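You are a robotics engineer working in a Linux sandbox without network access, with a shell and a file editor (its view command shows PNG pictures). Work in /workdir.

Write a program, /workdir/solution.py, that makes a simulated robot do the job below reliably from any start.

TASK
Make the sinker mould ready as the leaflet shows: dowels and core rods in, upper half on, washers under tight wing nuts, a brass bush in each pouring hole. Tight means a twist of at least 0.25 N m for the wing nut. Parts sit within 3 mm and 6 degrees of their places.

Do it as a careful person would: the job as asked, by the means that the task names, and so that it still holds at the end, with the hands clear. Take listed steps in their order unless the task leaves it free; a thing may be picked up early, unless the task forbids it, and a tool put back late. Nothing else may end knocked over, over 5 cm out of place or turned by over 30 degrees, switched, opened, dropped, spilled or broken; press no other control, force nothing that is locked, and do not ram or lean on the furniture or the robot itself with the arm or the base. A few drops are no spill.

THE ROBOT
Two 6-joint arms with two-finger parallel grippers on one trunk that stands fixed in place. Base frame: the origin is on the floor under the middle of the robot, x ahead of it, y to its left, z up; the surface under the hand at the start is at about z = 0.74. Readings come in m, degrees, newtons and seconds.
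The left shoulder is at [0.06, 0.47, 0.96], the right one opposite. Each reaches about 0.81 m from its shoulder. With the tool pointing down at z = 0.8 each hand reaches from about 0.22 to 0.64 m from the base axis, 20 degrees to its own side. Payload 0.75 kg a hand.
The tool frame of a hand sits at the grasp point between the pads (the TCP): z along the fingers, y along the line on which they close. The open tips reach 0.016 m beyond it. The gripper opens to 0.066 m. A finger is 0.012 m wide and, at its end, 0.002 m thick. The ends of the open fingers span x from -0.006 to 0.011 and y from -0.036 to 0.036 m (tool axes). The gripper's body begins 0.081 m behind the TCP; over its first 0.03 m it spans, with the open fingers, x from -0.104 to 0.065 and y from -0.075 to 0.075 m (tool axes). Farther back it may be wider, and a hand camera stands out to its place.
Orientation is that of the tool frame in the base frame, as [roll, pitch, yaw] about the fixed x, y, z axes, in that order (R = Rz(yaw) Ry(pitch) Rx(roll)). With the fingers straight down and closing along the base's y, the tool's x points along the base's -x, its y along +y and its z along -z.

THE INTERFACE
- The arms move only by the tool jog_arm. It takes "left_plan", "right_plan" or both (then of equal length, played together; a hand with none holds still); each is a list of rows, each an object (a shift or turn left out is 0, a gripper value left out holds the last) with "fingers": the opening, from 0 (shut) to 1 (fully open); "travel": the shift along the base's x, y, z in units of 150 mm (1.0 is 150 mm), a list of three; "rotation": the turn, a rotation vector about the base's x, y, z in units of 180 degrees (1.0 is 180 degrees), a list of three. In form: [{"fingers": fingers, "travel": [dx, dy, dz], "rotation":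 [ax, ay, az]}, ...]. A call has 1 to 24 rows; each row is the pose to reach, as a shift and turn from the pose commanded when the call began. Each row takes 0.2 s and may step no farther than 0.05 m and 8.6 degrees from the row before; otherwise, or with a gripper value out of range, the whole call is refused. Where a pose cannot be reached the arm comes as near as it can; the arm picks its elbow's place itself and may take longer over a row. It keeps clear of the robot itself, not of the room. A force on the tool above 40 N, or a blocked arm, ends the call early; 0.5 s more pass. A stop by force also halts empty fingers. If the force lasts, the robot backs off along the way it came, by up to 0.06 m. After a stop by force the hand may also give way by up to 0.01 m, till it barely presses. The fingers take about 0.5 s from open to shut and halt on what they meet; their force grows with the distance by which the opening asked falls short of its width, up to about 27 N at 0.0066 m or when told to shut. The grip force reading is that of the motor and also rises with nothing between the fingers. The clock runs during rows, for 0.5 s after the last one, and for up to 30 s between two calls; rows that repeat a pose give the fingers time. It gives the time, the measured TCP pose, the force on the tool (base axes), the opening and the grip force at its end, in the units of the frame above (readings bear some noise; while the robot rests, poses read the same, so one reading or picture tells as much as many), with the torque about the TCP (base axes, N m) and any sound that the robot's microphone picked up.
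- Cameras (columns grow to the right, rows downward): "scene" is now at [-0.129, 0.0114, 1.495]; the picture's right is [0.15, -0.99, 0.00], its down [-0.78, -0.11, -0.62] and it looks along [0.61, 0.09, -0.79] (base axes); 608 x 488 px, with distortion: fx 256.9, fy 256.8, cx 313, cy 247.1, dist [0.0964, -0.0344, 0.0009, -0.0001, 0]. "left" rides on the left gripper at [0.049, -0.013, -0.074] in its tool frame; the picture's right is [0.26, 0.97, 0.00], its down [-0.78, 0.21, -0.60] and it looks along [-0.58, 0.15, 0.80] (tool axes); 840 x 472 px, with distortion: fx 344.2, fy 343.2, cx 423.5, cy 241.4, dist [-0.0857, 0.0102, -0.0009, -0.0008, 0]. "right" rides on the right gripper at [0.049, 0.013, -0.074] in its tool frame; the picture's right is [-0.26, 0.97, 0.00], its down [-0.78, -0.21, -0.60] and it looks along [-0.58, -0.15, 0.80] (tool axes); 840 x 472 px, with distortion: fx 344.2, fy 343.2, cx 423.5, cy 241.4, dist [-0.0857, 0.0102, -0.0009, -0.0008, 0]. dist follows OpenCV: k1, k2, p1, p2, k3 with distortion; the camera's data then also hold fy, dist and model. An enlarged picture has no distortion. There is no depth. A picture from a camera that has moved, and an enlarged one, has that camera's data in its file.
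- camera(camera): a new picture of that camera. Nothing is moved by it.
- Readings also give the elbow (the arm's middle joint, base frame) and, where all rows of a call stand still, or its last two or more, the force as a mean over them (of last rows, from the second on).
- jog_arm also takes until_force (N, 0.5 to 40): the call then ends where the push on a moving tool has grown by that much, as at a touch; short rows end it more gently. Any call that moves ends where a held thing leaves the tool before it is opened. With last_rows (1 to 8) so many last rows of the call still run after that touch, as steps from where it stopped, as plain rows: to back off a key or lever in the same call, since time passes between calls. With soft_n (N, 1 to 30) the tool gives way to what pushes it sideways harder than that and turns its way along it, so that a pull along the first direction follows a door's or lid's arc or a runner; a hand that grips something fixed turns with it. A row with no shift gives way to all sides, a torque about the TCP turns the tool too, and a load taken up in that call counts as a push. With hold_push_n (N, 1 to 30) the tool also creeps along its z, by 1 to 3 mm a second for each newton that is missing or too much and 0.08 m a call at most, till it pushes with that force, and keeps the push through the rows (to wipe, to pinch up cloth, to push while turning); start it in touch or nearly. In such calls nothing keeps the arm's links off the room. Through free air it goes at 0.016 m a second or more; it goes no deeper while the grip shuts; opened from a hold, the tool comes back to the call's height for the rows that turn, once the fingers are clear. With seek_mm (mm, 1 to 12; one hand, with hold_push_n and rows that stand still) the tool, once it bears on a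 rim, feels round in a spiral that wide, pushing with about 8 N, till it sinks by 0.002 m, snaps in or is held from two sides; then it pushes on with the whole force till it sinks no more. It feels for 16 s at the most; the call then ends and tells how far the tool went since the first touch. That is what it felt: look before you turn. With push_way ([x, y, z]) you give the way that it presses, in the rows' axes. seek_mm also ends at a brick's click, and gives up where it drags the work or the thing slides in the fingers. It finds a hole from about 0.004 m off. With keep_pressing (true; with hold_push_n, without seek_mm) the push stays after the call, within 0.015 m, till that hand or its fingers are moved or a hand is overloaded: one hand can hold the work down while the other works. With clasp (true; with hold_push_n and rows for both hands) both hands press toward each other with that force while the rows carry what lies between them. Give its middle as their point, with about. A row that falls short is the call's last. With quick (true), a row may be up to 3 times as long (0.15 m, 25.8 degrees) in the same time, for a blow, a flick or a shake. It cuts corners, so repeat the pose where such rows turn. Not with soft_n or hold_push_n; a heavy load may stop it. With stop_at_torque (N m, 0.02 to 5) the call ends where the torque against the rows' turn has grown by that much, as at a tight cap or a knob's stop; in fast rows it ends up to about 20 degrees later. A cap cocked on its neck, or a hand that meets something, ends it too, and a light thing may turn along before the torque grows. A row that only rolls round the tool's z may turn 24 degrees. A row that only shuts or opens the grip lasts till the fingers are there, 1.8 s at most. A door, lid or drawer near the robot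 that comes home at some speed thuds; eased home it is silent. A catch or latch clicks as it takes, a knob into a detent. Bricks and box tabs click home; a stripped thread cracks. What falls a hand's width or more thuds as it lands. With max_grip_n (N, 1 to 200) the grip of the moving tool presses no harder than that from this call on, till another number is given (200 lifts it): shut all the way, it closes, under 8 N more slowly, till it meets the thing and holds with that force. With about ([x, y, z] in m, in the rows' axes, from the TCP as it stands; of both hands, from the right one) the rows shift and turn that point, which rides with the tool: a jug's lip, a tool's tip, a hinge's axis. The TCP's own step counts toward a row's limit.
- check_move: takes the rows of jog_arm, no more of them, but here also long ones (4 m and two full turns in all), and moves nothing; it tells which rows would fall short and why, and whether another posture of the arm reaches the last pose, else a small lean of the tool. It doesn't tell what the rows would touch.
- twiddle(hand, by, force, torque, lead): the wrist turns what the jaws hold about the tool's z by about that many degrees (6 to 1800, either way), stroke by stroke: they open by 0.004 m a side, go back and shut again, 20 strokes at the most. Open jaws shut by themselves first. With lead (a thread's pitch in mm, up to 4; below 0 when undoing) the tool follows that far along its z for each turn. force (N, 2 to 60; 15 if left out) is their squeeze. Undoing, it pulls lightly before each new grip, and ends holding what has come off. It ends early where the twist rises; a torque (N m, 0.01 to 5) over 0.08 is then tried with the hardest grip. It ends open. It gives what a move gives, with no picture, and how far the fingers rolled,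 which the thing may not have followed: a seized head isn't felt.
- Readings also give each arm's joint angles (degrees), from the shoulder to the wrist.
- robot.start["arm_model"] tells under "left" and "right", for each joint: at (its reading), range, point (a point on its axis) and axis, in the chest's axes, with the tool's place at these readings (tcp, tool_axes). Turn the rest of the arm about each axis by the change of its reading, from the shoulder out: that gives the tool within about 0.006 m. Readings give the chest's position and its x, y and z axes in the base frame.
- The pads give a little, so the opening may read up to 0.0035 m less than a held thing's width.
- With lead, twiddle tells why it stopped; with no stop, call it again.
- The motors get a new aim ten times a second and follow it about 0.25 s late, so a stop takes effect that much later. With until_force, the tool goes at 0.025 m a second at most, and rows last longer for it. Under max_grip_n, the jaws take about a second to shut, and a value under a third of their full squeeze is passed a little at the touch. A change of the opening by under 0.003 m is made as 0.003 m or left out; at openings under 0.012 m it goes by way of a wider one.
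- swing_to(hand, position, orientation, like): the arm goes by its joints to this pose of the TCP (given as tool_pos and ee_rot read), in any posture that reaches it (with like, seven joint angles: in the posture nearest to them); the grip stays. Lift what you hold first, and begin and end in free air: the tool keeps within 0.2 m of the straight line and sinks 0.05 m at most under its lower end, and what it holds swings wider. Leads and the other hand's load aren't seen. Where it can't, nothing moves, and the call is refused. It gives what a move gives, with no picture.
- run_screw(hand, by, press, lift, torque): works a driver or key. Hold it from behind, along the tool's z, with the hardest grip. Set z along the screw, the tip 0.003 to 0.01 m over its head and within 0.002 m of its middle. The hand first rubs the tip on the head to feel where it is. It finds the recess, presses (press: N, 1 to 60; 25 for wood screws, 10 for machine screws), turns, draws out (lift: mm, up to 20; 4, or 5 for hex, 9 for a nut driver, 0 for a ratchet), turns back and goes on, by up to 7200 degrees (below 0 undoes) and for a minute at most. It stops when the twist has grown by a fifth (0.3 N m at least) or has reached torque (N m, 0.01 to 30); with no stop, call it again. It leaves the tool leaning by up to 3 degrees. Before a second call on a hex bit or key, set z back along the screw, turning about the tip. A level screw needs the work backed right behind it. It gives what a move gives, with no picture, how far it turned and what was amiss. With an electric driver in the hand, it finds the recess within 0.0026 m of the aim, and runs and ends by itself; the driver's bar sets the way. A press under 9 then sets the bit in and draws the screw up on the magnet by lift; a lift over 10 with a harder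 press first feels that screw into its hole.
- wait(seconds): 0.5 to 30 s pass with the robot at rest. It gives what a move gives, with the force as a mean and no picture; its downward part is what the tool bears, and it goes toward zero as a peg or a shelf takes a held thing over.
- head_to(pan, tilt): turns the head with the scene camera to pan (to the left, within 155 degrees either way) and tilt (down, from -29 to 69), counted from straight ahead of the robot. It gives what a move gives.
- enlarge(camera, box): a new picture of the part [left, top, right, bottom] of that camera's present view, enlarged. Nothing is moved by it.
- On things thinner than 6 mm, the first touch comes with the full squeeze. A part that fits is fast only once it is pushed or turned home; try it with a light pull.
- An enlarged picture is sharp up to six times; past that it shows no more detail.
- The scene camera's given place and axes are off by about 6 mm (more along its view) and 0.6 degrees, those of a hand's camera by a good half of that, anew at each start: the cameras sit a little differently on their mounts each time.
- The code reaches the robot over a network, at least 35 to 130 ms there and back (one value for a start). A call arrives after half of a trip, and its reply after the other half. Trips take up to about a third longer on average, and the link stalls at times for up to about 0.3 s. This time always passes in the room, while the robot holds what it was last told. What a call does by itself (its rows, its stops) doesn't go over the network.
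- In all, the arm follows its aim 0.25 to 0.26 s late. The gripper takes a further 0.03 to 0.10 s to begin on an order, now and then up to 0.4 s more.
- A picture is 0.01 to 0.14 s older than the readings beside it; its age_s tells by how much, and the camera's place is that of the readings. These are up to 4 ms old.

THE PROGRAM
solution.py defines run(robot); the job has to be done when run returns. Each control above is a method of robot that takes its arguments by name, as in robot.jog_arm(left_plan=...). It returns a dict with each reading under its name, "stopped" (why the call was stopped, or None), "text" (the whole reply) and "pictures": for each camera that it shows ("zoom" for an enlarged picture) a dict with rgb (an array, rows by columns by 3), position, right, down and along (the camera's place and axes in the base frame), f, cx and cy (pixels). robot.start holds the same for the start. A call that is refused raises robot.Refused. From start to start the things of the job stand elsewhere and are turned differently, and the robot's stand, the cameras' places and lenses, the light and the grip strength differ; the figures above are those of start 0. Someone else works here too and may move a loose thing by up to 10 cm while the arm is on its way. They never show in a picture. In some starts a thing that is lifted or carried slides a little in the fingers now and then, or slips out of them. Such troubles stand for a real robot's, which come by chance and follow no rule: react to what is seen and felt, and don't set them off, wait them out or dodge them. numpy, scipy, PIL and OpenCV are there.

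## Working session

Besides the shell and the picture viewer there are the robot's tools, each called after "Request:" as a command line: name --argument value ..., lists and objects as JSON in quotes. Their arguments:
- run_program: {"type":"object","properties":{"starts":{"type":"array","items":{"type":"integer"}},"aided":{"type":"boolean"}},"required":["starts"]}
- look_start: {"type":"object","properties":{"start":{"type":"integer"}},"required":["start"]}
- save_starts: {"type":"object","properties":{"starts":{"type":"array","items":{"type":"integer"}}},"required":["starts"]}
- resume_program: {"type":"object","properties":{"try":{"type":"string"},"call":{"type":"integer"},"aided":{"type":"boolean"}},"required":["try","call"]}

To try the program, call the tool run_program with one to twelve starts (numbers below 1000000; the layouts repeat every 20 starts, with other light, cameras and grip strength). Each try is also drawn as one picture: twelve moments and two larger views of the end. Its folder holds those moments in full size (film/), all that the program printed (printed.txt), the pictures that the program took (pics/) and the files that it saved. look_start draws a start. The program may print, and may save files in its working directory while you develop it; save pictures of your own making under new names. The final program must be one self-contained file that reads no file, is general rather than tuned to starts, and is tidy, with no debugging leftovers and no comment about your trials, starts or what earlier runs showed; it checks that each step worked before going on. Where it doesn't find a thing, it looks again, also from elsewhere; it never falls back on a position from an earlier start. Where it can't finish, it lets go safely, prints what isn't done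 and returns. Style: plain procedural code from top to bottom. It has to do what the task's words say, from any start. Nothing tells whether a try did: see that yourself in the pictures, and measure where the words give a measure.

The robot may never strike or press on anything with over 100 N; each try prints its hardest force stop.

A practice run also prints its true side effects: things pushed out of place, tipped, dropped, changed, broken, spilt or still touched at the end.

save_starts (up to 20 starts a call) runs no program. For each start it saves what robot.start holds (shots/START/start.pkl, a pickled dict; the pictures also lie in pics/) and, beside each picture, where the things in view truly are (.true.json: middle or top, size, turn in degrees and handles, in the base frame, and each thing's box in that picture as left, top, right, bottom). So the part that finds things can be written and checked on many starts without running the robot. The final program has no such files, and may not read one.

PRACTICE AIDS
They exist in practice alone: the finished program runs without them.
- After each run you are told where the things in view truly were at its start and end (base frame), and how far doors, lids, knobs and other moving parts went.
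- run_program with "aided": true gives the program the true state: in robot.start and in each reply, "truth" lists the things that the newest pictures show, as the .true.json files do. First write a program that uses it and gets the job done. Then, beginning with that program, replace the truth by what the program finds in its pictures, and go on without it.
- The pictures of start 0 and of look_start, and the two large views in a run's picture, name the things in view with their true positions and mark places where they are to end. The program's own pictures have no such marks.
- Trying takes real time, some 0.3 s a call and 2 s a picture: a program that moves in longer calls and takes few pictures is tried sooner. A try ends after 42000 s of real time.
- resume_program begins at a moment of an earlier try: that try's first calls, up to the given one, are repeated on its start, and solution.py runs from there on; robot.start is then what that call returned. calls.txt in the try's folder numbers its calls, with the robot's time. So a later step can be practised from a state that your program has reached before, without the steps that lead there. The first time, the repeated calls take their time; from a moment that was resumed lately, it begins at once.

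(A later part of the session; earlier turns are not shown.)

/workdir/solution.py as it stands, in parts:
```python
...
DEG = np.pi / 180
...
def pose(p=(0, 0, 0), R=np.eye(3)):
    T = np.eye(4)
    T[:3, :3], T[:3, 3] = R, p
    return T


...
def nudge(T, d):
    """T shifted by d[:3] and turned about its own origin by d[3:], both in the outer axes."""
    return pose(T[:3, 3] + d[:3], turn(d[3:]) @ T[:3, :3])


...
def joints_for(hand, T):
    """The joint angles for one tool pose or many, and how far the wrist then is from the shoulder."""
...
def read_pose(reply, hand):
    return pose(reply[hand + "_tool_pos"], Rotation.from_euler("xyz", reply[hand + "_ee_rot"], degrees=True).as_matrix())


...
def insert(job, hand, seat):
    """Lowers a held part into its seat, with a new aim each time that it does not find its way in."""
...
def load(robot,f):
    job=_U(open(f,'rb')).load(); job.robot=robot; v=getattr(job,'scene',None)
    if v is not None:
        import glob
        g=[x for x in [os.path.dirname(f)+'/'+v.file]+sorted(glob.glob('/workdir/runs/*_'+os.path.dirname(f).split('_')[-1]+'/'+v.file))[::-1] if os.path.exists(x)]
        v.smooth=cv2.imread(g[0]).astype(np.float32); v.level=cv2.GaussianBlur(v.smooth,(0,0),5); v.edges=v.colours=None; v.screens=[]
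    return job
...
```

```bash
cd /workdir && cat dev/w.sh; bash dev/w.sh 037_start118 395 530 200 | head -90
```

```text
# window of a log: w.sh run from to [width] [extra grep -v]
grep -v "^  File\|^    \|^Trace" /workdir/runs/$1/out.txt | awk -v a=$2 -v b=$3 '/^\[[0-9]/{n=substr($1,2)+0} n>=a&&n<=b' | grep -v "see base\|see mould\|see nut board\|see rod board${5:+\\|$5}" | cut -c1-${4:-150}
[398]   jaws 0.0 -> 11.8 N 33.5
[400]   see rod held 0.80 w97 [0.1, -0.1, 0.1, 0.7, 0.5, 0.4] err[1.8, 1.9, 0.3] tilt 91/1
[400] INSERT [68.0, 4.5, 32.0]
[402]   see rod held 0.80 w92 [0.0, 0.0, 0.1, -1.0, 0.2, 0.0] err[2.8, 2.0, 0.9] tilt 90/1
[407]   see rod held 0.80 w92 [0.0, -0.0, 0.0, -0.3, -0.1, 0.0] err[2.7, 2.3, 0.8] tilt 90/1
[407]   misfit [[-0.2, 1.3, 6.8], [-0.1, 1.5, 6.6]] F [4.3 7.8 0. ]
[410]   misfit [[0.4, 0.8, 8.0], [0.6, 1.1, 7.8]] F [3.  6.9 0.6]
[413]   misfit [[0.0, -0.2, 6.7], [0.1, 0.0, 6.5]] F [3.8 6.7 0. ]
[414]   misfit [[-0.4, 0.1, 2.0], [-0.3, 0.4, 1.8]] F [ 4.5  7.7 -0.6]
[415]   misfit [[-0.2, -0.2, 0.4], [-0.0, 0.1, 0.1]] F [3.4 7.1 5.9]
[415]   misfit [[-0.2, -0.2, 0.4], [-0.0, 0.1, 0.1]] F [3.4 7.1 5.9]
[416]   jaws 22.2 -> 21.8 N 0.0
[418]   see rod  0.81 w113 [-0.6, 0.5, 1.2, 0.3, -0.3, 0.3] err[3.2, 2.3, 1.2] tilt 90/1
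[418] SEATED rod#6 [-0.1, -0.8, 1.2] 0.4
[421]   see dowel  0.79 w47 [0.2, 0.3, 0.2, 0.1, -0.0, 0.0] err[2.1, 2.6, 0.2] tilt 0/0
[421] SEATED dowel#4 [-0.3, -0.0, 0.2] 0.1
[421]   see dowel  NOT SEEN [0.0, 0.0, 0.0, 0.0, 0.0, 0.0] err[3.5, 1.7, 0.0] tilt 0/0
[424]   see dowel  0.74 w48 [-0.0, -0.0, 1.7, -0.2, 0.2, -0.0] err[3.4, 1.8, 1.7] tilt 0/0
[424] SEATED dowel#3 [0.0, -0.0, 1.7] 0.2
[426]   see rod  0.83 w95 [0.6, -0.6, 0.3, 0.5, -0.7, -0.1] err[2.2, 2.7, 0.3] tilt 90/1
[426] SEATED rod#9 [0.1, 0.8, 0.3] 0.3
[426]   see rod  0.82 w95 [1.5, -1.0, 0.6, 0.5, -0.4, 0.5] err[2.6, 2.6, 0.6] tilt 90/1
[426] SEATED rod#7 [0.1, 1.8, 0.6] 0.5
[426]   see rod  NOT SEEN [0.0, 0.0, 0.0, 0.0, 0.0, 0.0] err[1.7, 3.1, 0.0] tilt 90/1
[428]   see rod  0.84 w94 [1.4, -1.1, 0.5, 0.7, -0.4, 0.3] err[3.1, 2.0, 0.5] tilt 90/1
[428] SEATED rod#8 [0.1, 1.8, 0.5] 0.3
[428]   see rod  0.81 w116 [1.1, -1.3, 0.7, 0.3, 0.3, 0.4] err[3.4, 2.3, 0.7] tilt 90/1
[428] SEATED rod#5 [0.4, 1.6, 0.7] 0.6
[428]   see rod  NOT SEEN [0.0, 0.0, 0.0, 0.0, 0.0, 0.0] err[3.8, 1.9, -0.0] tilt 90/1
[430]   see rod  0.82 w116 [-0.1, -0.1, 0.8, 0.5, -0.3, 0.9] err[3.7, 1.9, 0.8] tilt 90/1
[430] SEATED rod#6 [0.1, -0.0, 0.8] 0.9
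[430] PICK upper#10 [312.0, -420.6, 755.6] up [0.0, 0.28, 0.96] right grip 10 cost 9.6/3.5
[432]   see upper  0.83 w149 [-0.1, -0.4, -0.2, -0.0, 0.4, 0.0] err[4.9, 1.0, 0.4] tilt 16/16
[434]   see upper  0.81 w101 [-0.1, -0.3, 0.0, -0.0, -0.3, -0.0] err[4.8, 0.7, 0.4] tilt 16/16
[435]   jaws 62.0 -> 61.8 N 0.0
[441]   jaws 0.0 -> 51.8 N 32.5
[443]   see upper held 0.77 w91 [0.2, -0.0, -0.1, 0.2, -0.1, 0.3] err[4.7, 1.5, 0.5] tilt 16/16
[443] SET DOWN [470.0, -60.0, 748.0] [0. 0. 1.] q [ 43.  46.  80.  11.  35. 159.]
[446]   see upper held 0.76 w92 [-0.0, 0.0, -0.0, -0.2, -0.1, -0.1] err[3.2, 2.5, 0.5] tilt 1/1
[454]   jaws 62.0 -> 61.8 N 0.0
[456]   see upper  0.82 w131 [-0.3, -0.3, 0.2, -0.1, -0.1, -0.1] err[3.2, 2.8, 0.2] tilt 0/0
[456] PICK upper#10 [471.2, -59.2, 748.2] up [0.0, 0.0, 1.0] right grip 17 cost 0.2/0.1
[459]   see upper  0.84 w189 [0.1, -0.0, 0.3, -0.1, 0.0, 0.0] err[3.3, 2.8, 0.5] tilt 0/0
[461]   see upper  0.84 w191 [-0.1, 0.1, -0.2, 0.0, 0.1, -0.0] err[3.2, 2.9, 0.3] tilt 0/0
[462]   jaws 62.0 -> 61.8 N 0.0
[469]   jaws 0.0 -> 51.8 N 33.3
[471]   see upper held 0.82 w152 [-0.3, 0.1, -0.1, -0.6, -0.0, 0.2] err[2.5, 2.3, 1.0] tilt 3/3
[471] INSERT [0.0, 18.0, 40.0]
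!! the right arm stopped: stopped in row 4 (right hand): the force on the tool passed its limit at 40 N (the readings are from after the stop); the commanded pose is now the measured one
[472] CLEAR
[475]   see upper held 0.81 w142 [-0.1, 0.0, -0.0, -0.0, -0.8, -0.0] err[3.6, 3.4, 0.6] tilt 6/6
[475] SET DOWN [460.0, -50.0, 748.0] [0. 0. 1.] q [ 45.  51.  67.   4.  50. -13.]
[478]   see upper held 0.83 w142 [-0.0, -0.0, 0.0, -0.0, 0.0, 0.0] err[2.8, 2.2, 0.5] tilt 1/1
[486]   jaws 62.0 -> 61.8 N 0.1
[488]   see upper  0.84 w190 [-0.2, 0.1, 0.2, -0.0, -0.0, -0.1] err[2.7, 2.7, 0.2] tilt 0/0
[500]   see upper  0.82 w315 [0.0, 0.3, 0.1, -0.1, -0.2, 0.1] err[2.7, 2.9, 0.3] tilt 0/0
[500] SURVEY doubts []
[502]   see dowel  0.79 w47 [0.0, 0.1, 0.1, -0.2, 0.2, 0.0] err[2.0, 2.8, 0.1] tilt 0/0
[502] SEATED dowel#4 [-0.1, -0.1, 0.1] 0.3
[502]   see dowel  NOT SEEN [0.0, 0.0, 0.0, 0.0, 0.0, 0.0] err[3.6, 2.0, 0.0] tilt 0/0
[505]   see dowel  0.76 w48 [-0.0, -0.1, 1.7, -0.1, 0.1, -0.0] err[3.6, 2.0, 1.7] tilt 0/0
[505] SEATED dowel#3 [0.0, 0.0, 1.7] 0.2
[507]   see rod  0.83 w95 [0.6, -0.5, 0.3, 0.2, -0.5, -0.0] err[2.2, 2.9, 0.3] tilt 90/1
[507] SEATED rod#9 [0.1, 0.8, 0.3] 0.3
[507]   see rod  0.83 w95 [1.4, -1.1, 0.6, 0.3, -0.2, 0.4] err[2.7, 2.8, 0.6] tilt 90/1
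[507] SEATED rod#7 [0.1, 1.8, 0.6] 0.4
[507]   see rod  NOT SEEN [0.0, 0.0, 0.0, 0.0, 0.0, 0.0] err[1.8, 3.3, 0.0] tilt 90/1
[509]   see rod  0.84 w94 [1.4, -1.0, 0.5, 0.4, -0.3, 0.3] err[3.3, 2.2, 0.6] tilt 90/1
[509] SEATED rod#8 [0.1, 1.8, 0.5] 0.3
[509]   see rod  0.81 w116 [1.1, -1.3, 0.7, 0.4, 0.2, 0.4] err[3.6, 2.4, 0.7] tilt 90/1
[509] SEATED rod#5 [0.4, 1.6, 0.7] 0.6
[509]   see rod  NOT SEEN [0.0, 0.0, 0.0, 0.0, 0.0, 0.0] err[4.0, 2.1, -0.0] tilt 90/1
[511]   see rod  0.82 w116 [-0.1, -0.0, 0.8, 0.2, -0.1, 0.9] err[3.9, 2.1, 0.8] tilt 90/1
[511] SEATED rod#6 [0.1, -0.1, 0.8] 0.9
[511] PICK upper#10 [459.9, -49.0, 748.1] up [-0.0, 0.0, 1.0] right grip 17 cost 0.2/0.1
[513]   see upper  0.84 w188 [-0.0, -0.2, 0.3, -0.0, 0.2, -0.1] err[2.9, 2.8, 0.5] tilt 0/0
[515]   see upper  0.84 w191 [-0.0, 0.1, 0.0, 0.0, 0.1, -0.0] err[2.9, 2.9, 0.5] tilt 0/0
[516]   jaws 62.0 -> 61.8 N 0.1
[521]   jaws 0.0 -> 51.8 N 33.0
[523]   see upper held 0.82 w148 [0.0, 0.0, -0.0, -0.5, -0.1, 0.0] err[3.2, 2.5, 0.4] tilt 3/3
[523] INSERT [0.0, 18.0, 40.0]
!! the right arm stopped: stopped in row 4 (right hand): the force on the tool passed its limit at 40 N (the readings are from after the stop); the commanded pose is now the measured one
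[524] CLEAR
[527]   see upper held 0.82 w144 [-0.1, -0.0, 0.0, 0.0, -0.1, 0.3] err[3.6, 2.8, 0.6] tilt 6/6
[527] SET DOWN [460.0, -40.0, 748.0] [0. 0. 1.] q [ 46.  52.  65.   4.  51. -12.]
[530]   see upper held 0.84 w144 [-0.0, 0.0, 0.0, -0.0, -0.0, -0.0] err[2.7, 3.0, 0.8] tilt 1/1
```

```bash
cd /workdir && bash dev/w.sh 037_start123 385 470 200 | head -60; cat dev/rd.py
```

```text
[385]   misfit [[0.8, 1.4, 1.4], [0.8, 1.0, 2.0]] F [ 2.8 -3.7  1.2]
[386]   misfit [[1.2, 0.0, 1.3], [1.2, -0.7, 2.2]] F [ 6.  -9.7  6.4]
[386]   misfit [[1.2, 0.0, 1.3], [1.2, -0.7, 2.2]] F [ 6.  -9.7  6.4]
[387]   jaws 22.2 -> 21.8 N 0.1
[389]   see rod  0.79 w94 [0.2, -0.1, 1.2, -0.7, 0.1, 0.2] err[-6.1, 1.6, 1.2] tilt 90/1
[389] SEATED rod#9 [0.1, 0.2, 1.2] 0.2
[391]   see dowel  0.81 w46 [0.1, 0.0, 1.1, 0.4, 0.2, -0.0] err[-6.1, 1.9, 1.1] tilt 0/180
[391] SEATED dowel#3 [-0.0, 0.1, 1.1] 0.5
[391]   see dowel  NOT SEEN [0.0, 0.0, 0.0, 0.0, 0.0, 0.0] err[-6.3, 0.9, 0.0] tilt 0/0
[394]   see dowel  0.77 w48 [-0.1, 0.1, 0.4, -0.5, -0.3, -0.0] err[-6.4, 1.0, 0.4] tilt 1/0
[394] SEATED dowel#4 [-0.1, -0.1, 0.4] 0.6
[397]   see rod  0.79 w105 [0.4, 0.1, 1.1, 0.1, 0.1, -0.5] err[-5.7, 1.9, 1.1] tilt 90/1
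[397] SEATED rod#8 [-0.1, 0.4, 1.1] 0.5
[397]   see rod  0.82 w105 [0.7, -0.2, 0.9, 1.6, -0.1, 0.2] err[-6.5, 1.7, 0.9] tilt 90/1
[397] SEATED rod#6 [0.1, 0.7, 0.9] 0.2
[397]   see rod  0.82 w62 [0.1, -0.1, 0.8, 0.8, -0.1, 0.0] err[-6.0, 1.8, 0.8] tilt 90/1
[397] SEATED rod#7 [0.0, 0.1, 0.8] 0.1
[397]   see rod  0.83 w19 [0.4, 0.0, 0.7, -0.0, -0.2, -0.1] err[-6.8, 1.8, 0.7] tilt 90/1
[397] SEATED rod#5 [-0.0, 0.4, 0.7] 0.3
[397]   see rod  0.85 w13 [0.1, -0.0, 0.5, -0.0, 0.0, 0.0] err[-6.0, 1.8, 0.5] tilt 90/1
[397] SEATED rod#9 [0.0, 0.1, 0.5] 0.0
[397] PICK upper#10 [599.1, -223.3, 760.3] up [-0.0, 0.01, 1.0] right grip 10 cost 2.3/0.9
[400]   see upper  0.84 w150 [-0.4, 0.1, 0.2, 0.1, 0.3, 0.0] err[-6.4, 1.7, 0.5] tilt 0/0
[402]   see upper  0.81 w108 [0.2, 0.0, -0.0, -0.2, 0.1, 0.1] err[-6.2, 1.8, 0.4] tilt 0/0
[403]   jaws 62.0 -> 61.4 N 0.0
[408]   jaws 0.0 -> 52.1 N 33.0
[410]   see upper held 0.80 w92 [-0.2, -0.1, 0.2, 1.2, 0.0, -0.0] err[-5.9, 1.4, 1.3] tilt 2/2
[410] INSERT [0.0, 18.0, 40.0]
!! the right arm stopped: stopped in row 7 (right hand): the force on the tool passed its limit at 40 N (the readings are from after the stop); the commanded pose is now the measured one
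[411] CLEAR
[414]   see upper held 0.79 w93 [-0.0, -0.0, 0.1, -0.1, 0.1, 0.1] err[-6.4, 1.6, 1.0] tilt 5/5
[414] SET DOWN [490.0, -470.0, 748.0] [0. 0. 1.] q [-0. 47. 78. -0. 73. -0.]
!! the right arm stopped: stopped in row 6 (right hand): the force on the tool passed its limit at 40 N (the readings are from after the stop); the commanded pose is now the measured one
[418]   see upper held 0.80 w91 [-0.0, 0.0, 0.1, -0.1, -0.0, 0.0] err[-6.0, 1.2, 1.0] tilt 7/7
[418] SET DOWN [470.0, -470.0, 748.0] [0. 0. 1.] q [-0. 44. 85. -0. 69. -0.]
!! the right arm stopped: stopped in row 5 (right hand): the force on the tool passed its limit at 40 N (the readings are from after the stop); the commanded pose is now the measured one
[422]   see upper held 0.81 w91 [-0.0, -0.0, 0.0, 0.1, -0.0, 0.0] err[-5.3, 2.1, 1.0] tilt 10/9
[422] SET DOWN [500.0, -470.0, 748.0] [0. 0. 1.] q [-0. 49. 75. -0. 75. -0.]
!! the right arm stopped: stopped in row 4 (right hand): the force on the tool passed its limit at 40 N (the readings are from after the stop); the commanded pose is now the measured one
[426]   see upper held 0.81 w91 [0.0, 0.0, -0.0, -0.1, -0.0, -0.0] err[-5.5, 1.5, 1.0] tilt 15/15
[426] SET DOWN [470.0, -470.0, 748.0] [0. 0. 1.] q [-0. 44. 85. -0. 70. -0.]
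!! the right arm stopped: stopped in row 4 (right hand): the force on the tool passed its limit at 40 N (the readings are from after the stop); the commanded pose is now the measured one
!! the right arm stopped: stopped in row 4 (right hand): the force on the tool passed its limit at 40 N (the readings are from after the stop); the commanded pose is now the measured one
[430] CLEAR
[433]   see upper held 0.80 w91 [0.0, 0.0, 0.0, -0.1, 0.0, -0.1] err[-6.1, 1.4, 0.2] tilt 27/27
[433] SET DOWN [460.0, -470.0, 748.0] [0. 0. 1.] q [-0. 42. 88. -0. 68. -0.]
[436]   see upper held 0.80 w91 [-0.0, 0.0, -0.1, -0.2, -0.1, -0.1] err[-5.1, 1.1, 0.3] tilt 0/0
[444]   jaws 62.0 -> 61.9 N 0.1
[446]   see upper  0.81 w135 [0.3, 0.2, 0.3, -0.1, 0.1, 0.2] err[-5.2, 0.8, 0.3] tilt 0/0
[458]   see upper  0.83 w315 [-0.6, -0.1, -0.6, -0.1, -0.1, 0.0] err[-5.7, 0.7, -0.3] tilt 0/0
[458] SURVEY doubts []
[460]   see dowel  0.77 w48 [0.0, 0.1, 1.9, 0.6, -0.4, 0.0] err[-5.7, 2.0, 1.9] tilt 1/180
[460] SEATED dowel#3 [-0.1, 0.0, 1.9] 0.8
[460]   see dowel  NOT SEEN [0.0, 0.0, 0.0, 0.0, 0.0, 0.0] err[-5.8, 1.0, 0.0] tilt 0/0
[462]   see dowel  0.81 w46 [-0.1, 0.0, -0.2, 0.0, -0.0, -0.0] err[-6.0, 1.0, -0.1] tilt 0/0
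[462] SEATED dowel#4 [-0.0, -0.1, -0.2] 0.1
[464]   see rod  0.80 w105 [0.4, 0.1, 1.4, -0.1, 0.3, -0.6] err[-5.5, 1.9, 1.4] tilt 90/1
[464] SEATED rod#8 [-0.1, 0.4, 1.4] 0.7
[464]   see rod  0.83 w96 [0.6, -0.2, 0.7, 0.7, -0.3, 0.2] err[-6.3, 1.6, 0.7] tilt 90/1
[464] SEATED rod#6 [0.2, 0.6, 0.7] 0.3
import sys,pickle; sys.path.insert(0,'/workdir')
from solution import *
# rd.py run hand a b : readings
L=pickle.load(open(f'/workdir/runs/{sys.argv[1]}/log.pkl','rb')); h=sys.argv[2]
for n in range(int(sys.argv[3]),int(sys.argv[4])+1):
    k,a,r=L[n]
    if h+'_tool_pos' in r and (h+'_plan' in a or a.get('hand')==h):
        T=read_pose(r,h); q,re=joints_for(h,T)
        print(n,k[:3],len(a.get(h+'_plan',[])),(T[:3,3]*1e3).round().astype(int),'z',T[:3,2].round(2),'reach %.3f'%re,'F',np.round(r[h+'_wrist_force']).astype(int),'o%.1f'%(r[h+'_opening']*1e3),(r['stopped'] or '')[:20])
```

```bash
cd /workdir && cat > dev/rows.py <<'E'
import sys,pickle; sys.path.insert(0,'/workdir')
from solution import *
L=pickle.load(open(f'/workdir/runs/{sys.argv[1]}/log.pkl','rb')); h=sys.argv[2]
for n in map(int,sys.argv[3:]):
    k,a,r=L[n]; r0=next(e[2] for e in L[n-1::-1] if h+'_tool_pos' in e[2]); T0=read_pose(r0,h)
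    print(n,k,r['stopped'] and r['stopped'][:60],'F',r[h+'_wrist_force'],'M',r[h+'_moment'],'before F',r0[h+'_wrist_force'])
    for row in a.get(h+'_plan',[])[:9]:
        T=nudge(T0,np.r_[np.array(row['travel'])*.15,np.array(row['rotation'])*np.pi]); q,re=joints_for(h,T)
        print('   ',(T[:3,3]*1e3).round(),(q/DEG).round(),'%.3f'%re)
    T=read_pose(r,h); print('  end',(T[:3,3]*1e3).round(),(joints_for(h,T)[0]/DEG).round())
E
python3 dev/rd.py 037_start118 right 468 474; python3 dev/rows.py 037_start118 right 471;  python3 dev/rd.py 037_start123 right 407 420; python3 dev/rows.py 037_start123 right 410 414;  python3 dev/rd.py 037_start117 right 510 515; python3 dev/rd.py 037_start122 right 456 461
```

```text
468 swi 0 [468 -63 767] z [ 0.11  0.18 -0.98] reach 0.535 F [5 5 0] o61.8 
469 jog 1 [468 -63 767] z [ 0.11  0.19 -0.98] reach 0.534 F [5 5 2] o51.8 
470 jog 9 [468 -63 806] z [ 0.07  0.15 -0.99] reach 0.547 F [ -1   0 -12] o51.8 
472 jog 7 [451 -67 812] z [ 0.01  0.09 -1.  ] reach 0.550 F [-10 -12  -5] o51.8 stopped in row 4 (ri
473 jog 11 [460 -61 914] z [ 0.02  0.12 -0.99] reach 0.574 F [ -1   0 -12] o51.8 
474 swi 0 [460 -60 916] z [ 0.02  0.12 -0.99] reach 0.574 F [-1 -1 -8] o51.8 
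407 swi 0 [ 602 -231  774] z [ 0.08  0.34 -0.94] reach 0.553 F [12  4 -2] o61.4 
408 jog 1 [ 601 -231  773] z [ 0.08  0.34 -0.94] reach 0.552 F [9 2 0] o52.1 
409 jog 9 [ 602 -224  816] z [ 0.03  0.35 -0.94] reach 0.564 F [ -1   0 -12] o52.1 
411 jog 11 [ 540 -108  811] z [ 0.01  0.33 -0.94] reach 0.564 F [-14 -11  -5] o52.1 stopped in row 7 (ri
412 jog 12 [ 550 -102  893] z [-0.    0.35 -0.94] reach 0.586 F [ 14   9 -14] o52.1 
413 swi 0 [549 -98 896] z [-0.01  0.37 -0.93] reach 0.587 F [ -4  -2 -10] o52.1 
415 jog 20 [ 545 -132  935] z [-0.08  0.33 -0.94] reach 0.594 F [-16  -8  -7] o52.1 stopped in row 6 (ri
416 jog 2 [ 546 -121  966] z [-0.05  0.38 -0.92] reach 0.598 F [-21 -12 -10] o51.8 
417 swi 0 [ 544 -117  969] z [-0.07  0.4  -0.91] reach 0.598 F [-7 -4 -5] o51.8 
419 jog 20 [ 540 -132  963] z [-0.12  0.38 -0.92] reach 0.597 F [-20  -9  -8] o51.8 stopped in row 5 (ri
420 jog 3 [ 539 -121  998] z [-0.09  0.44 -0.89] reach 0.601 F [12  6 -1] o51.8 
511 jog 6 [ 299 -410  776] z [-0.15  0.18 -0.97] reach 0.270 F [3 0 5] o19.8 
513 jog 1 [ 299 -410  776] z [-0.15  0.18 -0.97] reach 0.270 F [2 0 5] o19.8 
514 swi 0 [ 302 -409  775] z [-0.12  0.2  -0.97] reach 0.267 F [5 1 1] o19.8 
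515 swi 0 [ 301 -409  770] z [-0.09  0.19 -0.98] reach 0.260 F [6 0 0] o19.8 
456 swi 0 [ 555 -171  779] z [ 0.04  0.12 -0.99] reach 0.559 F [11  6  0] o61.8 
457 jog 1 [ 555 -171  778] z [ 0.04  0.12 -0.99] reach 0.559 F [0 0 0] o51.9 
458 jog 9 [ 556 -171  819] z [ 0.01  0.11 -0.99] reach 0.568 F [  1   2 -12] o51.9 
460 jog 20 [ 545 -175  890] z [-0.07  0.07 -1.  ] reach 0.586 F [3 1 0] o51.9 stopped in row 5 (ri
461 jog 6 [ 546 -175  950] z [-0.04  0.1  -0.99] reach 0.597 F [-22 -11  -9] o51.9 Traceback (most recent call last):
  File "/workdir/dev/rows.py", line 6, in <module>
    print(n,k,r['stopped'] and r['stopped'][:60],'F',r[h+'_wrist_force'],'M',r[h+'_moment'],'before F',r0[h+'_wrist_force'])
                                                     ~^^^^^^^^^^^^^^^^^^
KeyError: 'right_wrist_force'
Traceback (most recent call last):
  File "/workdir/dev/rows.py", line 6, in <module>
    print(n,k,r['stopped'] and r['stopped'][:60],'F',r[h+'_wrist_force'],'M',r[h+'_moment'],'before F',r0[h+'_wrist_force'])
                                                     ~^^^^^^^^^^^^^^^^^^
KeyError: 'right_wrist_force'
```

```bash
cd /workdir && python3 dev/rows.py 037_start118 right 472; python3 dev/rows.py 037_start123 right 411 415; python3 dev/rows.py 037_start122 right 460; bash dev/w.sh 037_start117 505 520 200;  bash dev/w.sh 037_start117 420 432 200
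```

```text
472 jog_arm stopped in row 4 (right hand): the force on the tool passed  F [-10.2, -12.1, -5.3] M [0.16, -0.14, 0.01] before F [-1.4, -0.3, -12.2]
    [467. -64. 837.] [ 44.  46.  61.   4.  64. -13.] 0.549
    [464. -67. 868.] [ 44.  43.  60.   4.  68. -13.] 0.551
    [432. -51. 863.] [47. 40. 67.  3. 63. -9.] 0.536
    [397. -39. 857.] [51. 37. 74.  3. 58. -4.] 0.518
    [362. -31. 852.] [55. 34. 80.  2. 53.  1.] 0.499
    [360. -33. 816.] [55. 38. 80.  2. 51.  0.] 0.499
    [360. -33. 816.] [55. 38. 80.  2. 51.  0.] 0.499
  end [451. -67. 812.] [ 45.  49.  61.   4.  66. -11.]
411 jog_arm stopped in row 7 (right hand): the force on the tool passed  F [-13.8, -10.8, -4.6] M [0.13, -0.16, -0.08] before F [-0.7, -0.1, -11.6]
    [ 598. -219.  829.] [ 18.  52.  54.  22.  67. 102.] 0.565
    [ 584. -184.  830.] [ 22.  52.  54.  22.  66. 106.] 0.564
    [ 567. -150.  831.] [ 26.  51.  55.  21.  64. 110.] 0.563
    [ 549. -117.  831.] [ 30.  51.  55.  20.  63. 115.] 0.562
    [528. -86. 832.] [ 34.  51.  56.  19.  61. 119.] 0.561
    [506. -55. 834.] [ 38.  50.  56.  19.  60. 123.] 0.560
    [481. -25. 835.] [ 42.  50.  57.  18.  58. 127.] 0.559
    [454.   3. 837.] [ 46.  50.  57.  17.  57. 131.] 0.558
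    [425.  29. 839.] [ 49.  49.  58.  17.  55. 135.] 0.557
  end [ 540. -108.  811.] [ 32.  53.  54.  18.  63. 117.]
415 jog_arm stopped in row 6 (right hand): the force on the tool passed  F [-15.9, -8.5, -7.4] M [-0.3, 0.13, 0.07] before F [-4.2, -2.2, -10.3]
    [ 545. -100.  925.] [ 31.  50.  39.  20.  80. 123.] 0.589
    [ 540. -102.  953.] [ 31.  48.  37.  20.  83. 124.] 0.590
    [ 533. -107.  981.] [ 31.  46.  37.  20.  86. 125.] 0.591
    [ 542. -139.  977.] [ 28.  45.  39.  18.  87. 115.] 0.588
    [ 550. -172.  973.] [ 26.  43.  42.  15.  88. 105.] 0.584
    [ 554. -205.  970.] [24. 41. 45. 13. 89. 95.] 0.580
    [ 557. -238.  967.] [21. 40. 48. 10. 89. 85.] 0.574
    [ 557. -271.  965.] [19. 38. 52.  8. 89. 74.] 0.568
    [ 555. -303.  963.] [16. 36. 55.  6. 90. 64.] 0.562
  end [ 545. -132.  935.] [ 29.  51.  34.  19.  89. 116.]
460 jog_arm stopped in row 5 (right hand): the force on the tool passed  F [3.4, 1.4, -0.1] M [-0.02, 0.22, -0.01] before F [1.4, 2.0, -11.7]
    [ 553. -171.  856.] [ 29.  50.  50.   6.  76. -63.] 0.571
    [ 549. -173.  893.] [ 29.  47.  49.   6.  81. -63.] 0.574
    [ 541. -176.  930.] [ 29.  44.  48.   6.  85. -63.] 0.576
    [ 532. -181.  966.] [ 29.  40.  47.   6.  89. -62.] 0.577
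    [ 519. -188. 1002.] [ 29.  37.  46.   6.  93. -62.] 0.578
    [ 505. -196. 1036.] [ 30.  33.  46.   5.  97. -62.] 0.579
    [ 508. -211. 1039.] [ 28.  32.  48.   5.  97. -55.] 0.576
    [ 510. -227. 1041.] [ 26.  30.  50.   5.  96. -49.] 0.572
    [ 512. -242. 1043.] [ 25.  29.  53.   5.  95. -42.] 0.567
  end [ 545. -175.  890.] [ 29.  51.  41.   5.  89. -62.]
[505]   misfit [[0.5, -0.4, 7.0]] F [ 3.6 11.  -0.7]
[505]   misfit [[0.5, -0.4, 7.0]] F [ 3.6 11.  -0.7]
[506]   jaws 31.8 -> 31.7 N 0.1
[508]   see washer  0.85 w57 [0.1, -0.4, 0.4, 0.0, 0.0, -0.0] err[-4.7, 6.3, 0.4] tilt 0/0
[508] SEATED washer#11 [-0.3, -0.1, 0.4] 0.0
[508] PICK nut#13 [306.2, -392.8, 748.6] up [-0.02, 1.0, -0.01] right grip 23 cost 31.7/0.5
[510]   see nut  0.76 w97 [0.2, -0.1, -0.0, -0.1, 0.1, -0.3] err[4.4, 7.1, 0.6] tilt 91/90
[512]   see nut  0.73 w111 [0.1, 0.1, -0.0, 1.2, -0.4, 0.2] err[4.6, 7.1, -0.1] tilt 89/90
[513]   jaws 19.4 -> 19.8 N 0.1
!! the right arm stopped: stopped in row 1 (right hand): the force on the tool passed its limit at 40 N (the readings are from after the stop); the commanded pose is now the measured one
[518] CLEAR
[519]   jaws 16.8 -> 16.7 N 0.0
[420]   jaws 62.0 -> 62.0 N 0.1
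[426]   jaws 0.0 -> 52.1 N 22.4
[428]   see upper held 0.83 w110 [0.3, -0.1, -0.1, 2.7, 0.0, 0.2] err[0.9, 9.9, 0.1] tilt 3/3
[428] INSERT [0.0, 18.0, 40.0]
!! the right arm stopped: stopped in row 6 (right hand): the held thing left the tool; the commanded pose is now the measured one
[430] CLEAR
```

```bash
cd /workdir && cat > /tmp/q.py <<'E'
import sys,pickle; sys.path.insert(0,'/workdir')
from solution import *
L=pickle.load(open(f'/workdir/runs/{sys.argv[1]}/log.pkl','rb')); h=sys.argv[2]; cmd=None
for n in range(0,int(sys.argv[4])+1):
    k,a,r=L[n]
    if not(h+'_tool_pos' in r and (h+'_plan' in a or a.get('hand')==h)): continue
    T=read_pose(r,h)
    if k=='swing_to': cmd=pose(a['position'],Rotation.from_euler('xyz',a['orientation'],degrees=True).as_matrix())
    elif cmd is not None:
        row=a[h+'_plan'][-1]; cmd=nudge(cmd,np.r_[np.array(row.get('travel',[0,0,0]))*.15,np.array(row.get('rotation',[0,0,0]))*np.pi])
    if n>=int(sys.argv[3]): print(n,k[:3],len(a.get(h+'_plan',[])),'t%.1f'%r['time'],'cmd',(joints_for(h,cmd)[0]/DEG).round(1),'is',(joints_for(h,T)[0]/DEG).round(1),'F',np.round(r[h+'_wrist_force']).astype(int),(r['stopped'] or '')[:18])
    if r['stopped']: cmd=T
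E
python3 /tmp/q.py 037_start123 right 408 437; python3 /tmp/q.py 037_start122 right 457 466;  python3 /tmp/q.py 037_start118 right 469 478; python3 /tmp/q.py 037_start117 right 425 434
```

```text
408 jog 1 t560.1 cmd [18.2 52.9 59.6 20.9 56.4 98.6] is [18.1 54.6 59.9 20.7 56.2 98.7] F [9 2 0] 
409 jog 9 t562.5 cmd [ 18.1  49.2  52.8  21.1  65.8 101.6] is [ 18.2  53.2  54.   20.8  65.6 101.5] F [ -1   0 -12] 
411 jog 11 t564.7 cmd [ 53.6  45.4  56.   12.2  54.6 140.8] is [ 31.8  53.4  54.2  17.8  62.6 117.4] F [-14 -11  -5] stopped in row 7 (
412 jog 12 t567.8 cmd [ 31.5  46.   43.2  18.1  75.7 121.9] is [ 31.2  52.4  40.6  18.3  76.8 121.9] F [ 14   9 -14] 
413 swi 0 t568.6 cmd [ 31.1  49.   39.3  20.1  76.7 122. ] is [ 31.2  52.4  40.2  19.4  76.8 122.1] F [ -4  -2 -10] 
415 jog 20 t571.2 cmd [-0.3 39.4 75.1 -0.  82.4 -0.3] is [ 28.6  51.5  34.1  19.   89.3 116.2] F [-16  -8  -7] stopped in row 6 (
416 jog 2 t572.3 cmd [ 28.6  50.7  31.3  21.1  90.5 116.8] is [ 28.7  50.9  29.9  21.2  90.8 117. ] F [-21 -12 -10] 
417 swi 0 t573.1 cmd [ 28.7  49.7  28.6  23.5  90.8 117.2] is [ 28.7  51.1  29.3  22.6  91.  117.4] F [-7 -4 -5] 
419 jog 20 t575.2 cmd [-0.1 38.3 84.3 -0.  74.6 -0.3] is [ 27.5  50.8  30.9  23.1  93.5 112.2] F [-20  -9  -8] stopped in row 5 (
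420 jog 3 t576.5 cmd [ 27.5  47.4  29.6  25.5  93.7 112.4] is [ 27.7  50.3  26.1  25.8  94.9 113.7] F [12  6 -1] 
421 swi 0 t577.3 cmd [ 27.7  46.9  24.8  28.5  94.9 113.8] is [ 27.7  50.1  26.3  27.6  94.5 113.4] F [ 4  2 -8] 
423 jog 18 t579.6 cmd [-0.1 43.4 74.1  0.  79.6 -0.3] is [ 27.5  50.3  30.2  28.6  93.1 109.9] F [-21 -10  -8] stopped in row 4 (
424 jog 3 t580.8 cmd [ 27.5  46.5  30.5  31.6  92.5 109.6] is [ 27.5  49.9  29.6  31.5  92.5 109.9] F [27 14  0] 
425 swi 0 t581.7 cmd [ 27.5  46.5  29.3  34.8  92.  109.8] is [ 27.5  49.7  29.9  33.7  92.1 109.8] F [-2 -1 -8] 
427 jog 19 t584.0 cmd [-0.1 38.4 84.2 -0.1 74.7 -0.3] is [ 25.6  49.6  32.5  33.1  94.4 100.9] F [-22  -9  -9] stopped in row 4 (
428 jog 2 t585.0 cmd [ 25.6  48.5  30.9  36.5  94.7 101.2] is [ 25.6  49.7  32.3  36.4  93.9 100.9] F [ -8  -3 -11] 
429 swi 0 t585.9 cmd [ 25.6  48.6  31.   40.2  94.  101. ] is [ 25.6  49.4  32.1  39.   93.9 100.8] F [-22 -10 -10] 
430 jog 16 t587.2 cmd [ -0.1 -33.5 121.2  -0.1  90.6  -0.1] is [24.7 49.9 35.1 39.4 94.3 96.1] F [-21  -9  -8] stopped in row 4 (
431 jog 2 t588.2 cmd [24.7 48.8 33.5 43.5 94.7 96.4] is [24.7 49.9 33.2 43.3 94.6 96.5] F [-8 -3 -7] 
432 swi 0 t589.1 cmd [24.7 48.8 31.9 47.6 94.7 96.6] is [24.7 49.9 33.2 46.2 94.6 96.3] F [-16  -8  -8] 
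434 jog 16 t593.8 cmd [-0.  36.8 87.4 -0.2 73.1 -0.2] is [ 0.  37.3 87.4 -0.2 73.1 -0. ] F [3 0 0] 
435 jog 4 t595.2 cmd [-0.2 39.3 87.7 -0.4 70.4 -0.1] is [-0.1 39.7 87.8 -0.3 70.3 -0.2] F [2 1 0] 
437 swi 0 t596.4 cmd [ 0.1 40.2 86.7 -0.6 69.5  0.3] is [ 0.1 40.8 87.6 -0.6 69.5  0.2] F [-12  -1  -1] 
457 jog 1 t600.8 cmd [ 29.2  52.8  56.9   5.4  63.2 -64.2] is [ 29.4  54.5  56.8   5.6  63.4 -64.2] F [0 0 0] 
458 jog 9 t603.2 cmd [ 29.3  48.8  50.9   5.7  72.  -63.3] is [ 29.3  52.6  52.2   5.5  71.4 -63.5] F [  1   2 -12] 
460 jog 20 t605.1 cmd [10.3  8.4 74.5 -3.5 88.7 30.3] is [ 29.4  51.5  40.5   5.5  89.2 -61.7] F [3 1 0] stopped in row 5 (
461 jog 6 t607.0 cmd [ 29.1  50.5  30.    6.2  98.7 -61. ] is [ 29.2  50.4  31.1   6.1  98.  -61.5] F [-22 -11  -9] 
462 swi 0 t607.7 cmd [ 29.1  49.3  29.8   6.9  98.2 -61.3] is [ 29.2  50.8  30.    6.4  98.4 -61.4] F [ 6  3 -1] 
464 jog 19 t613.0 cmd [ 16.2  27.9 100.7  -3.1  43.5  16.6] is [ 16.2  28.7 100.4  -2.8  44.   16.2] F [3 1 0] 
465 jog 4 t614.4 cmd [ 16.1  30.6 101.2  -3.3  40.4  16.8] is [ 16.1  31.4 101.1  -3.   40.6  16.3] F [2 1 0] 
469 jog 1 t622.3 cmd [ 43.8  49.1  67.8   4.3  49.3 -14.4] is [ 43.7  50.5  67.8   4.5  49.4 -14.7] F [5 5 2] 
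470 jog 9 t624.7 cmd [ 43.7  45.   61.2   4.1  59.9 -13.6] is [ 43.7  48.9  62.4   4.1  59.7 -13.7] F [ -1   0 -12] 
472 jog 7 t626.6 cmd [55.  34.2 78.9  0.6 52.3  1.4] is [ 44.6  48.8  60.9   3.8  66.4 -11.2] F [-10 -12  -5] stopped in row 4 (
473 jog 11 t629.5 cmd [ 44.2  40.2  51.9   3.9  79.6 -10.6] is [ 44.3  44.6  48.9   4.   81.1 -11. ] F [ -1   0 -12] 
474 swi 0 t630.3 cmd [ 44.1  41.3  47.6   4.3  81.1 -10.9] is [ 44.3  44.5  48.9   4.1  80.9 -11. ] F [-1 -1 -8] 
476 jog 5 t632.8 cmd [ 45.5  45.7  66.3   3.8  54.4 -12.6] is [ 45.2  46.6  66.8   4.   54.6 -12.6] F [ 5  4 -2] 
477 jog 4 t634.2 cmd [ 45.5  47.7  66.9   3.9  51.7 -12.8] is [ 45.3  48.4  67.2   4.   51.9 -12.8] F [2 3 0] 
425 swi 0 t581.5 cmd [ 23.5  37.1  88.8  -0.7  49.8 112.8] is [ 23.4  38.5  88.6  -0.6  50.1 112.4] F [ 8  2 -1] 
426 jog 1 t582.9 cmd [ 23.5  37.1  88.8  -0.7  49.8 112.8] is [ 23.4  38.5  88.6  -0.8  50.2 112.6] F [7 3 3] 
427 jog 9 t585.3 cmd [ 23.5  32.7  82.2  -0.5  61.7 112.3] is [ 23.4  36.3  83.4  -0.3  60.9 112.5] F [  0   0 -11] 
429 jog 20 t590.2 cmd [57.3 42.5 58.4  1.3 79.  -1. ] is [57.3 43.3 59.4  1.2 79.  -0.6] F [-10 -16  -6] 
430 jog 6 t592.5 cmd [ 64.9  46.3  56.1   1.7  78.7 -26.2] is [ 64.6  46.8  56.3   1.8  78.8 -26.3] F [-2 -7 -2] stopped in row 6 (
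431 jog 10 t595.1 cmd [ 64.1  44.4  42.9   1.7  93.6 -25.9] is [ 64.2  44.7  42.    1.6  93.9 -25.9] F [ -8 -16  -4] 
432 swi 0 t595.9 cmd [ 64.1  44.2  41.1   1.6  94.2 -25.7] is [ 64.2  44.7  41.6   1.7  94.2 -25.9] F [ -7 -14  -2] 
433 jog 20 t600.4 cmd [ -0.1 -33.3 121.5  -0.1  90.6   0.1] is [ -0.2 -32.4 121.3   0.   90.9  -0.4] F [7 1 4] 
434 jog 1 t601.2 cmd [ -0.1 -33.3 121.5  -0.1  90.6   0.1] is [ -0.4 -32.6 121.5   0.   91.   -0.4] F [8 1 4] 
```

```bash
cd /workdir && bash dev/w.sh 037_start117 426 500 200 | head -50; python3 dev/rd.py 037_start117 right 513 522; bash dev/w.sh 037_start117 518 560 200 | head -40
```

```text
[426]   jaws 0.0 -> 52.1 N 22.4
[428]   see upper held 0.83 w110 [0.3, -0.1, -0.1, 2.7, 0.0, 0.2] err[0.9, 9.9, 0.1] tilt 3/3
[428] INSERT [0.0, 18.0, 40.0]
!! the right arm stopped: stopped in row 6 (right hand): the held thing left the tool; the commanded pose is now the measured one
[430] CLEAR
[445] discover scene ['upper#10']
[445] SURVEY doubts []
[447]   see upper  0.84 w168 [-0.0, -0.0, -0.0, -0.0, -0.0, -0.0] err[-3.1, 5.8, 0.7] tilt 1/0
[447] inspect upper#10 True [283.0, 28.8, 782.0] [-3.1, -0.9, -1.3] err[-3.1, 5.8, 0.7] tilt 1/0
[447] SEATED upper#10 [0.4, 0.2, 0.7] 0.9
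[447] PICK washer#12 [376.2, -237.4, 761.3] up [0.03, -0.02, 1.0] right grip 7 cost 0.7/0.3
[450]   see washer  0.81 w83 [0.2, 0.2, 0.1, 0.9, -0.8, -0.3] err[1.4, 7.8, 0.3] tilt 3/0
[452]   see washer  0.81 w85 [0.0, 0.1, 0.0, 0.3, 0.9, 0.3] err[1.4, 7.9, 0.3] tilt 2/0
[453]   jaws 31.8 -> 31.9 N 0.0
[459]   jaws 0.0 -> 20.9 N 22.4
[461]   see washer held 0.83 w65 [-0.2, 0.1, -0.1, -0.8, 0.3, 0.0] err[1.6, 8.3, -0.2] tilt 0/2
[461] INSERT [-106.0, 18.0, 50.0]
[463]   see washer held 0.78 w65 [0.0, -0.1, -0.1, -0.6, 0.6, 0.0] err[-1.0, 6.9, 0.4] tilt 1/1
[468]   see washer held 0.77 w65 [0.0, 0.1, -0.0, 0.3, 0.1, -0.0] err[-1.0, 5.9, 0.2] tilt 1/1
[468]   misfit [[0.1, 0.2, 15.2]] F [ 2.7  5.9 -0.3]
[469]   misfit [[0.6, 0.5, 12.0]] F [ 4.1  6.4 -0.3]
[470]   misfit [[0.8, 0.4, 9.0]] F [ 2.9  5.8 -0.4]
[471]   misfit [[0.3, 0.3, 6.0]] F [3.3 6.1 0.4]
[471]   misfit [[0.3, 0.3, 6.0]] F [3.3 6.1 0.4]
[472]   jaws 31.8 -> 31.9 N 0.1
[474]   see washer  0.80 w81 [-0.1, 0.0, 0.1, 0.1, -0.3, -0.0] err[-1.1, 6.7, 0.1] tilt 0/0
[474] SEATED washer#12 [0.0, 0.1, 0.1] 0.3
[474] PICK washer#11 [375.5, -177.4, 760.8] up [0.06, 0.0, 1.0] right grip 11 cost 3.5/0.7
[476]   see washer  0.83 w75 [-0.3, 0.1, 0.1, -0.5, -0.2, -0.1] err[0.3, 7.8, -0.1] tilt 4/0
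[478]   see washer  0.85 w77 [0.1, -0.0, 0.1, -0.6, -0.3, -0.1] err[0.3, 7.8, 0.0] tilt 4/0
[479]   jaws 31.8 -> 31.9 N 0.1
[485]   jaws 0.0 -> 20.7 N 21.4
[487]   see washer held 0.84 w54 [0.1, -0.1, -0.1, 0.7, -0.5, 0.2] err[0.1, 8.0, -0.8] tilt 4/1
[487] INSERT [106.0, 18.0, 50.0]
[489]   see washer held 0.82 w55 [0.1, 0.1, -0.1, 0.4, -0.4, 0.1] err[-5.0, 5.4, -0.7] tilt 0/5
[494]   see washer held 0.81 w54 [-0.0, -0.1, -0.1, 0.5, 0.0, 0.2] err[-4.8, 5.5, -0.4] tilt 1/5
[494]   misfit [[-1.0, -0.1, 16.7]] F [2.5 5.9 0.8]
[497]   misfit [[0.8, 1.7, 17.9]] F [3.3 8.5 0.6]
[500]   misfit [[-0.4, -0.7, 12.5]] F [ 4.3 10.9  0.4]
513 jog 1 [ 299 -410  776] z [-0.15  0.18 -0.97] reach 0.270 F [2 0 5] o19.8 
514 swi 0 [ 302 -409  775] z [-0.12  0.2  -0.97] reach 0.267 F [5 1 1] o19.8 
515 swi 0 [ 301 -409  770] z [-0.09  0.19 -0.98] reach 0.260 F [6 0 0] o19.8 
516 swi 0 [ 300 -408  765] z [-0.14  0.21 -0.97] reach 0.270 F [-8  0  3] o19.8 
517 swi 0 [ 302 -409  762] z [-0.12  0.2  -0.97] reach 0.267 F [ 5  0 -1] o19.8 
518 jog 1 [ 302 -409  763] z [-0.12  0.2  -0.97] reach 0.267 F [-2  0  1] o10.8 stopped in row 1 (ri
519 jog 1 [ 302 -409  763] z [-0.12  0.2  -0.97] reach 0.267 F [-2 -1 -1] o16.7 
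520 jog 11 [ 303 -409  856] z [-0.11  0.19 -0.98] reach 0.280 F [ 0  0 -7] o16.7 
521 swi 0 [ 303 -409  856] z [-0.11  0.19 -0.98] reach 0.281 F [ 0  0 -7] o16.7 
522 jog 9 [ 249 -471 1052] z [-0.  0. -1.] reach 0.348 F [ 1  0 -6] o16.7 
[518] CLEAR
[519]   jaws 16.8 -> 16.7 N 0.0
[533] SURVEY doubts []
[533] PICK nut#13 [305.8, -392.6, 747.5] up [0.02, 1.0, 0.01] right grip 23 cost 31.7/0.5
[535]   see nut  0.71 w125 [1.1, -1.5, 0.0, 1.5, 0.1, -0.8] err[2.9, 6.9, -0.5] tilt 89/90
[537]   see nut  0.70 w122 [0.3, -0.5, 0.0, 2.1, 0.4, 1.6] err[3.2, 6.5, -0.2] tilt 89/90
[538]   jaws 19.4 -> 19.8 N 0.0
[543]   jaws 0.0 -> 9.7 N 22.3
[545]   see nut held 0.77 w91 [-0.3, -0.0, -0.1, 0.8, 7.8, 1.8] err[4.0, 6.5, -0.0] tilt 90/90
[545] SET DOWN [274.8, -20.1, 800.5] [-0.  -0.5  0.9] q [ 43.  58.  65.  53.  91. -39.]
[548]   see nut held 0.73 w92 [0.1, -0.1, 0.0, 0.4, 1.3, -0.9] err[-2.6, 6.0, -0.3] tilt 30/30
[555]   jaws 16.4 -> 15.8 N 0.1
[558]   see nut  0.65 w132 [1.8, -0.1, -1.3, -4.4, -2.6, 5.1] err[-2.9, 7.0, -1.3] tilt 5/0
[558] PICK nut#13 [282.1, -24.0, 796.7] up [-0.05, -0.07, 1.0] right grip 0 cost 0.7/0.3
[560]   see nut  0.66 w192 [0.9, -0.4, 1.0, 4.7, 1.6, -2.1] err[-2.0, 6.6, -0.2] tilt 1/0
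```

```bash
cd /workdir && bash dev/w.sh 037_start116 700 880 190 "jaws" | head -90
```

```text
[705]   on stud 2.5 yaw 30 (28) tilt 0
[711]   on stud 2.0 yaw 30 (28) tilt 0
[720] TIGHTEN True [0.41, 0.48, 0.64, 0.6, 0.01, 0.02]
[723]   on stud 2.5 yaw 97 (94) tilt 0
[723] SEATED nut#13 [0.1, 0.1, 2.5] 0.1
[723] PICK nut#14 [404.1, -344.2, 748.6] up [0.01, 1.0, -0.08] right grip 21 cost 33.0/0.4
[726]   see nut  0.74 w157 [0.1, 0.1, 0.1, -0.1, -1.6, -2.0] tilt 96
[728]   see nut  0.72 w149 [-0.1, 0.1, -0.0, -0.0, 1.4, -0.4] tilt 92
[736]   see nut held 0.75 w112 [-0.1, 0.1, -0.0, -1.6, -2.9, -0.2] tilt 90
[736] SET DOWN [398.9, -3.2, 800.5] [ 0.  -0.5  0.9] q [ 35.  58.  64.  61.  72. -25.]
[739]   see nut held 0.75 w119 [0.0, -0.0, 0.0, 0.5, 0.5, 0.3] tilt 30
[749]   see nut  0.73 w159 [0.1, -1.2, -1.2, -2.1, 1.8, -3.3] tilt 3
[749] PICK nut#14 [403.1, -10.3, 796.8] up [-0.04, -0.02, 1.0] right grip 0 cost 2.3/1.9
[751]   see nut  0.74 w193 [0.4, -1.3, 0.6, 0.6, 0.2, -3.0] tilt 2
[753]   see nut  0.73 w172 [0.1, -0.2, 0.0, 0.6, -0.0, -0.1] tilt 1
[763]   see nut held 0.77 w157 [-0.2, -0.0, -0.1, -0.4, 0.9, 0.2] tilt 3
[763] INSERT [106.0, 18.0, 62.0]
[766]   see nut held 0.76 w158 [0.1, -0.0, -0.0, 0.2, -0.1, 0.6] tilt 0
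[771]   see nut held 0.75 w160 [0.0, 0.1, -0.0, -0.2, -0.1, -0.4] tilt 0
[771]   misfit [[-0.3, -0.9, 8.6]] F [ 7.9  9.  -0.2]
[774]   misfit [[0.2, 1.0, 11.7]] F [6.3 7.8 0.5]
[777]   misfit [[0.3, 0.3, 11.7]] F [6.5 6.4 0.9]
[778]   misfit [[0.6, 0.7, 9.2]] F [ 6.8 10.5  5.6]
[779]   misfit [[1.6, 1.3, 8.4]] F [ 7.3 10.1  6.6]
[780]   misfit [[2.5, 2.1, 7.6]] F [ 9.7 10.7  7.8]
[780]   misfit [[2.5, 2.1, 7.6]] F [ 9.7 10.7  7.8]
!! the nut is not on its stud
[785] CLEAR
[799] discover scene [('nut#14', [423.8, -57.4, 794.7])]
[799] SURVEY doubts []
[803] discover right [('nut#14', [710.1, 118.2, 750.8])]
[803] !inspect nut#14 False [423.8, -57.4, 794.7] [286.3, 175.6, -43.9] err[306.1, -23.8, -52.2] tilt 166/0
[803] !inspect nut#14 False [710.1, 118.2, 750.8] None 
[807] discover right [('nut#14', [712.9, 160.6, 747.7])]
[807] !inspect nut#14 False [400.5, -64.9, 798.0] [312.5, 225.5, -50.3] tilt 91
[813] discover left ['nut#14']
[813] !inspect nut#14 False [712.9, 160.6, 747.7] None 
[819] discover right ['nut#14']
[821] discover right ['nut#14']
[823] discover right [('nut#14', [691.9, -198.6, 746.3])]
[828] discover right ['nut#14']
[828] !inspect nut#14 False [691.9, -198.6, 746.3] None 
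[830] discover right ['nut#14']
[833] discover left [('nut#14', [718.7, 154.1, 748.8])]
[838] discover left ['nut#14']
[838] !inspect nut#14 False [718.7, 154.1, 748.8] None 
[840] discover left ['nut#14']
[842] discover left ['nut#14']
[844] discover left ['nut#14']
[846] discover left ['nut#14']
[848] discover left ['nut#14']
[850] discover left ['nut#14']
[852] discover left [('nut#14', [335.0, -352.7, 748.0])]
[857] discover right ['nut#14']
[857] !inspect nut#14 False [335.0, -352.7, 748.0] None 
[861] discover left ['nut#14']
[864] discover right ['nut#14']
[866] discover right [('nut#14', [616.4, -627.4, 748.6])]
[871] discover right ['nut#14']
[871] !inspect nut#14 False [616.4, -627.4, 748.6] None 
[873] discover right ['nut#14']
[875] discover right ['nut#14']
[877] discover right ['nut#14']
!! no nut is to be had
[877] CLEAR
```

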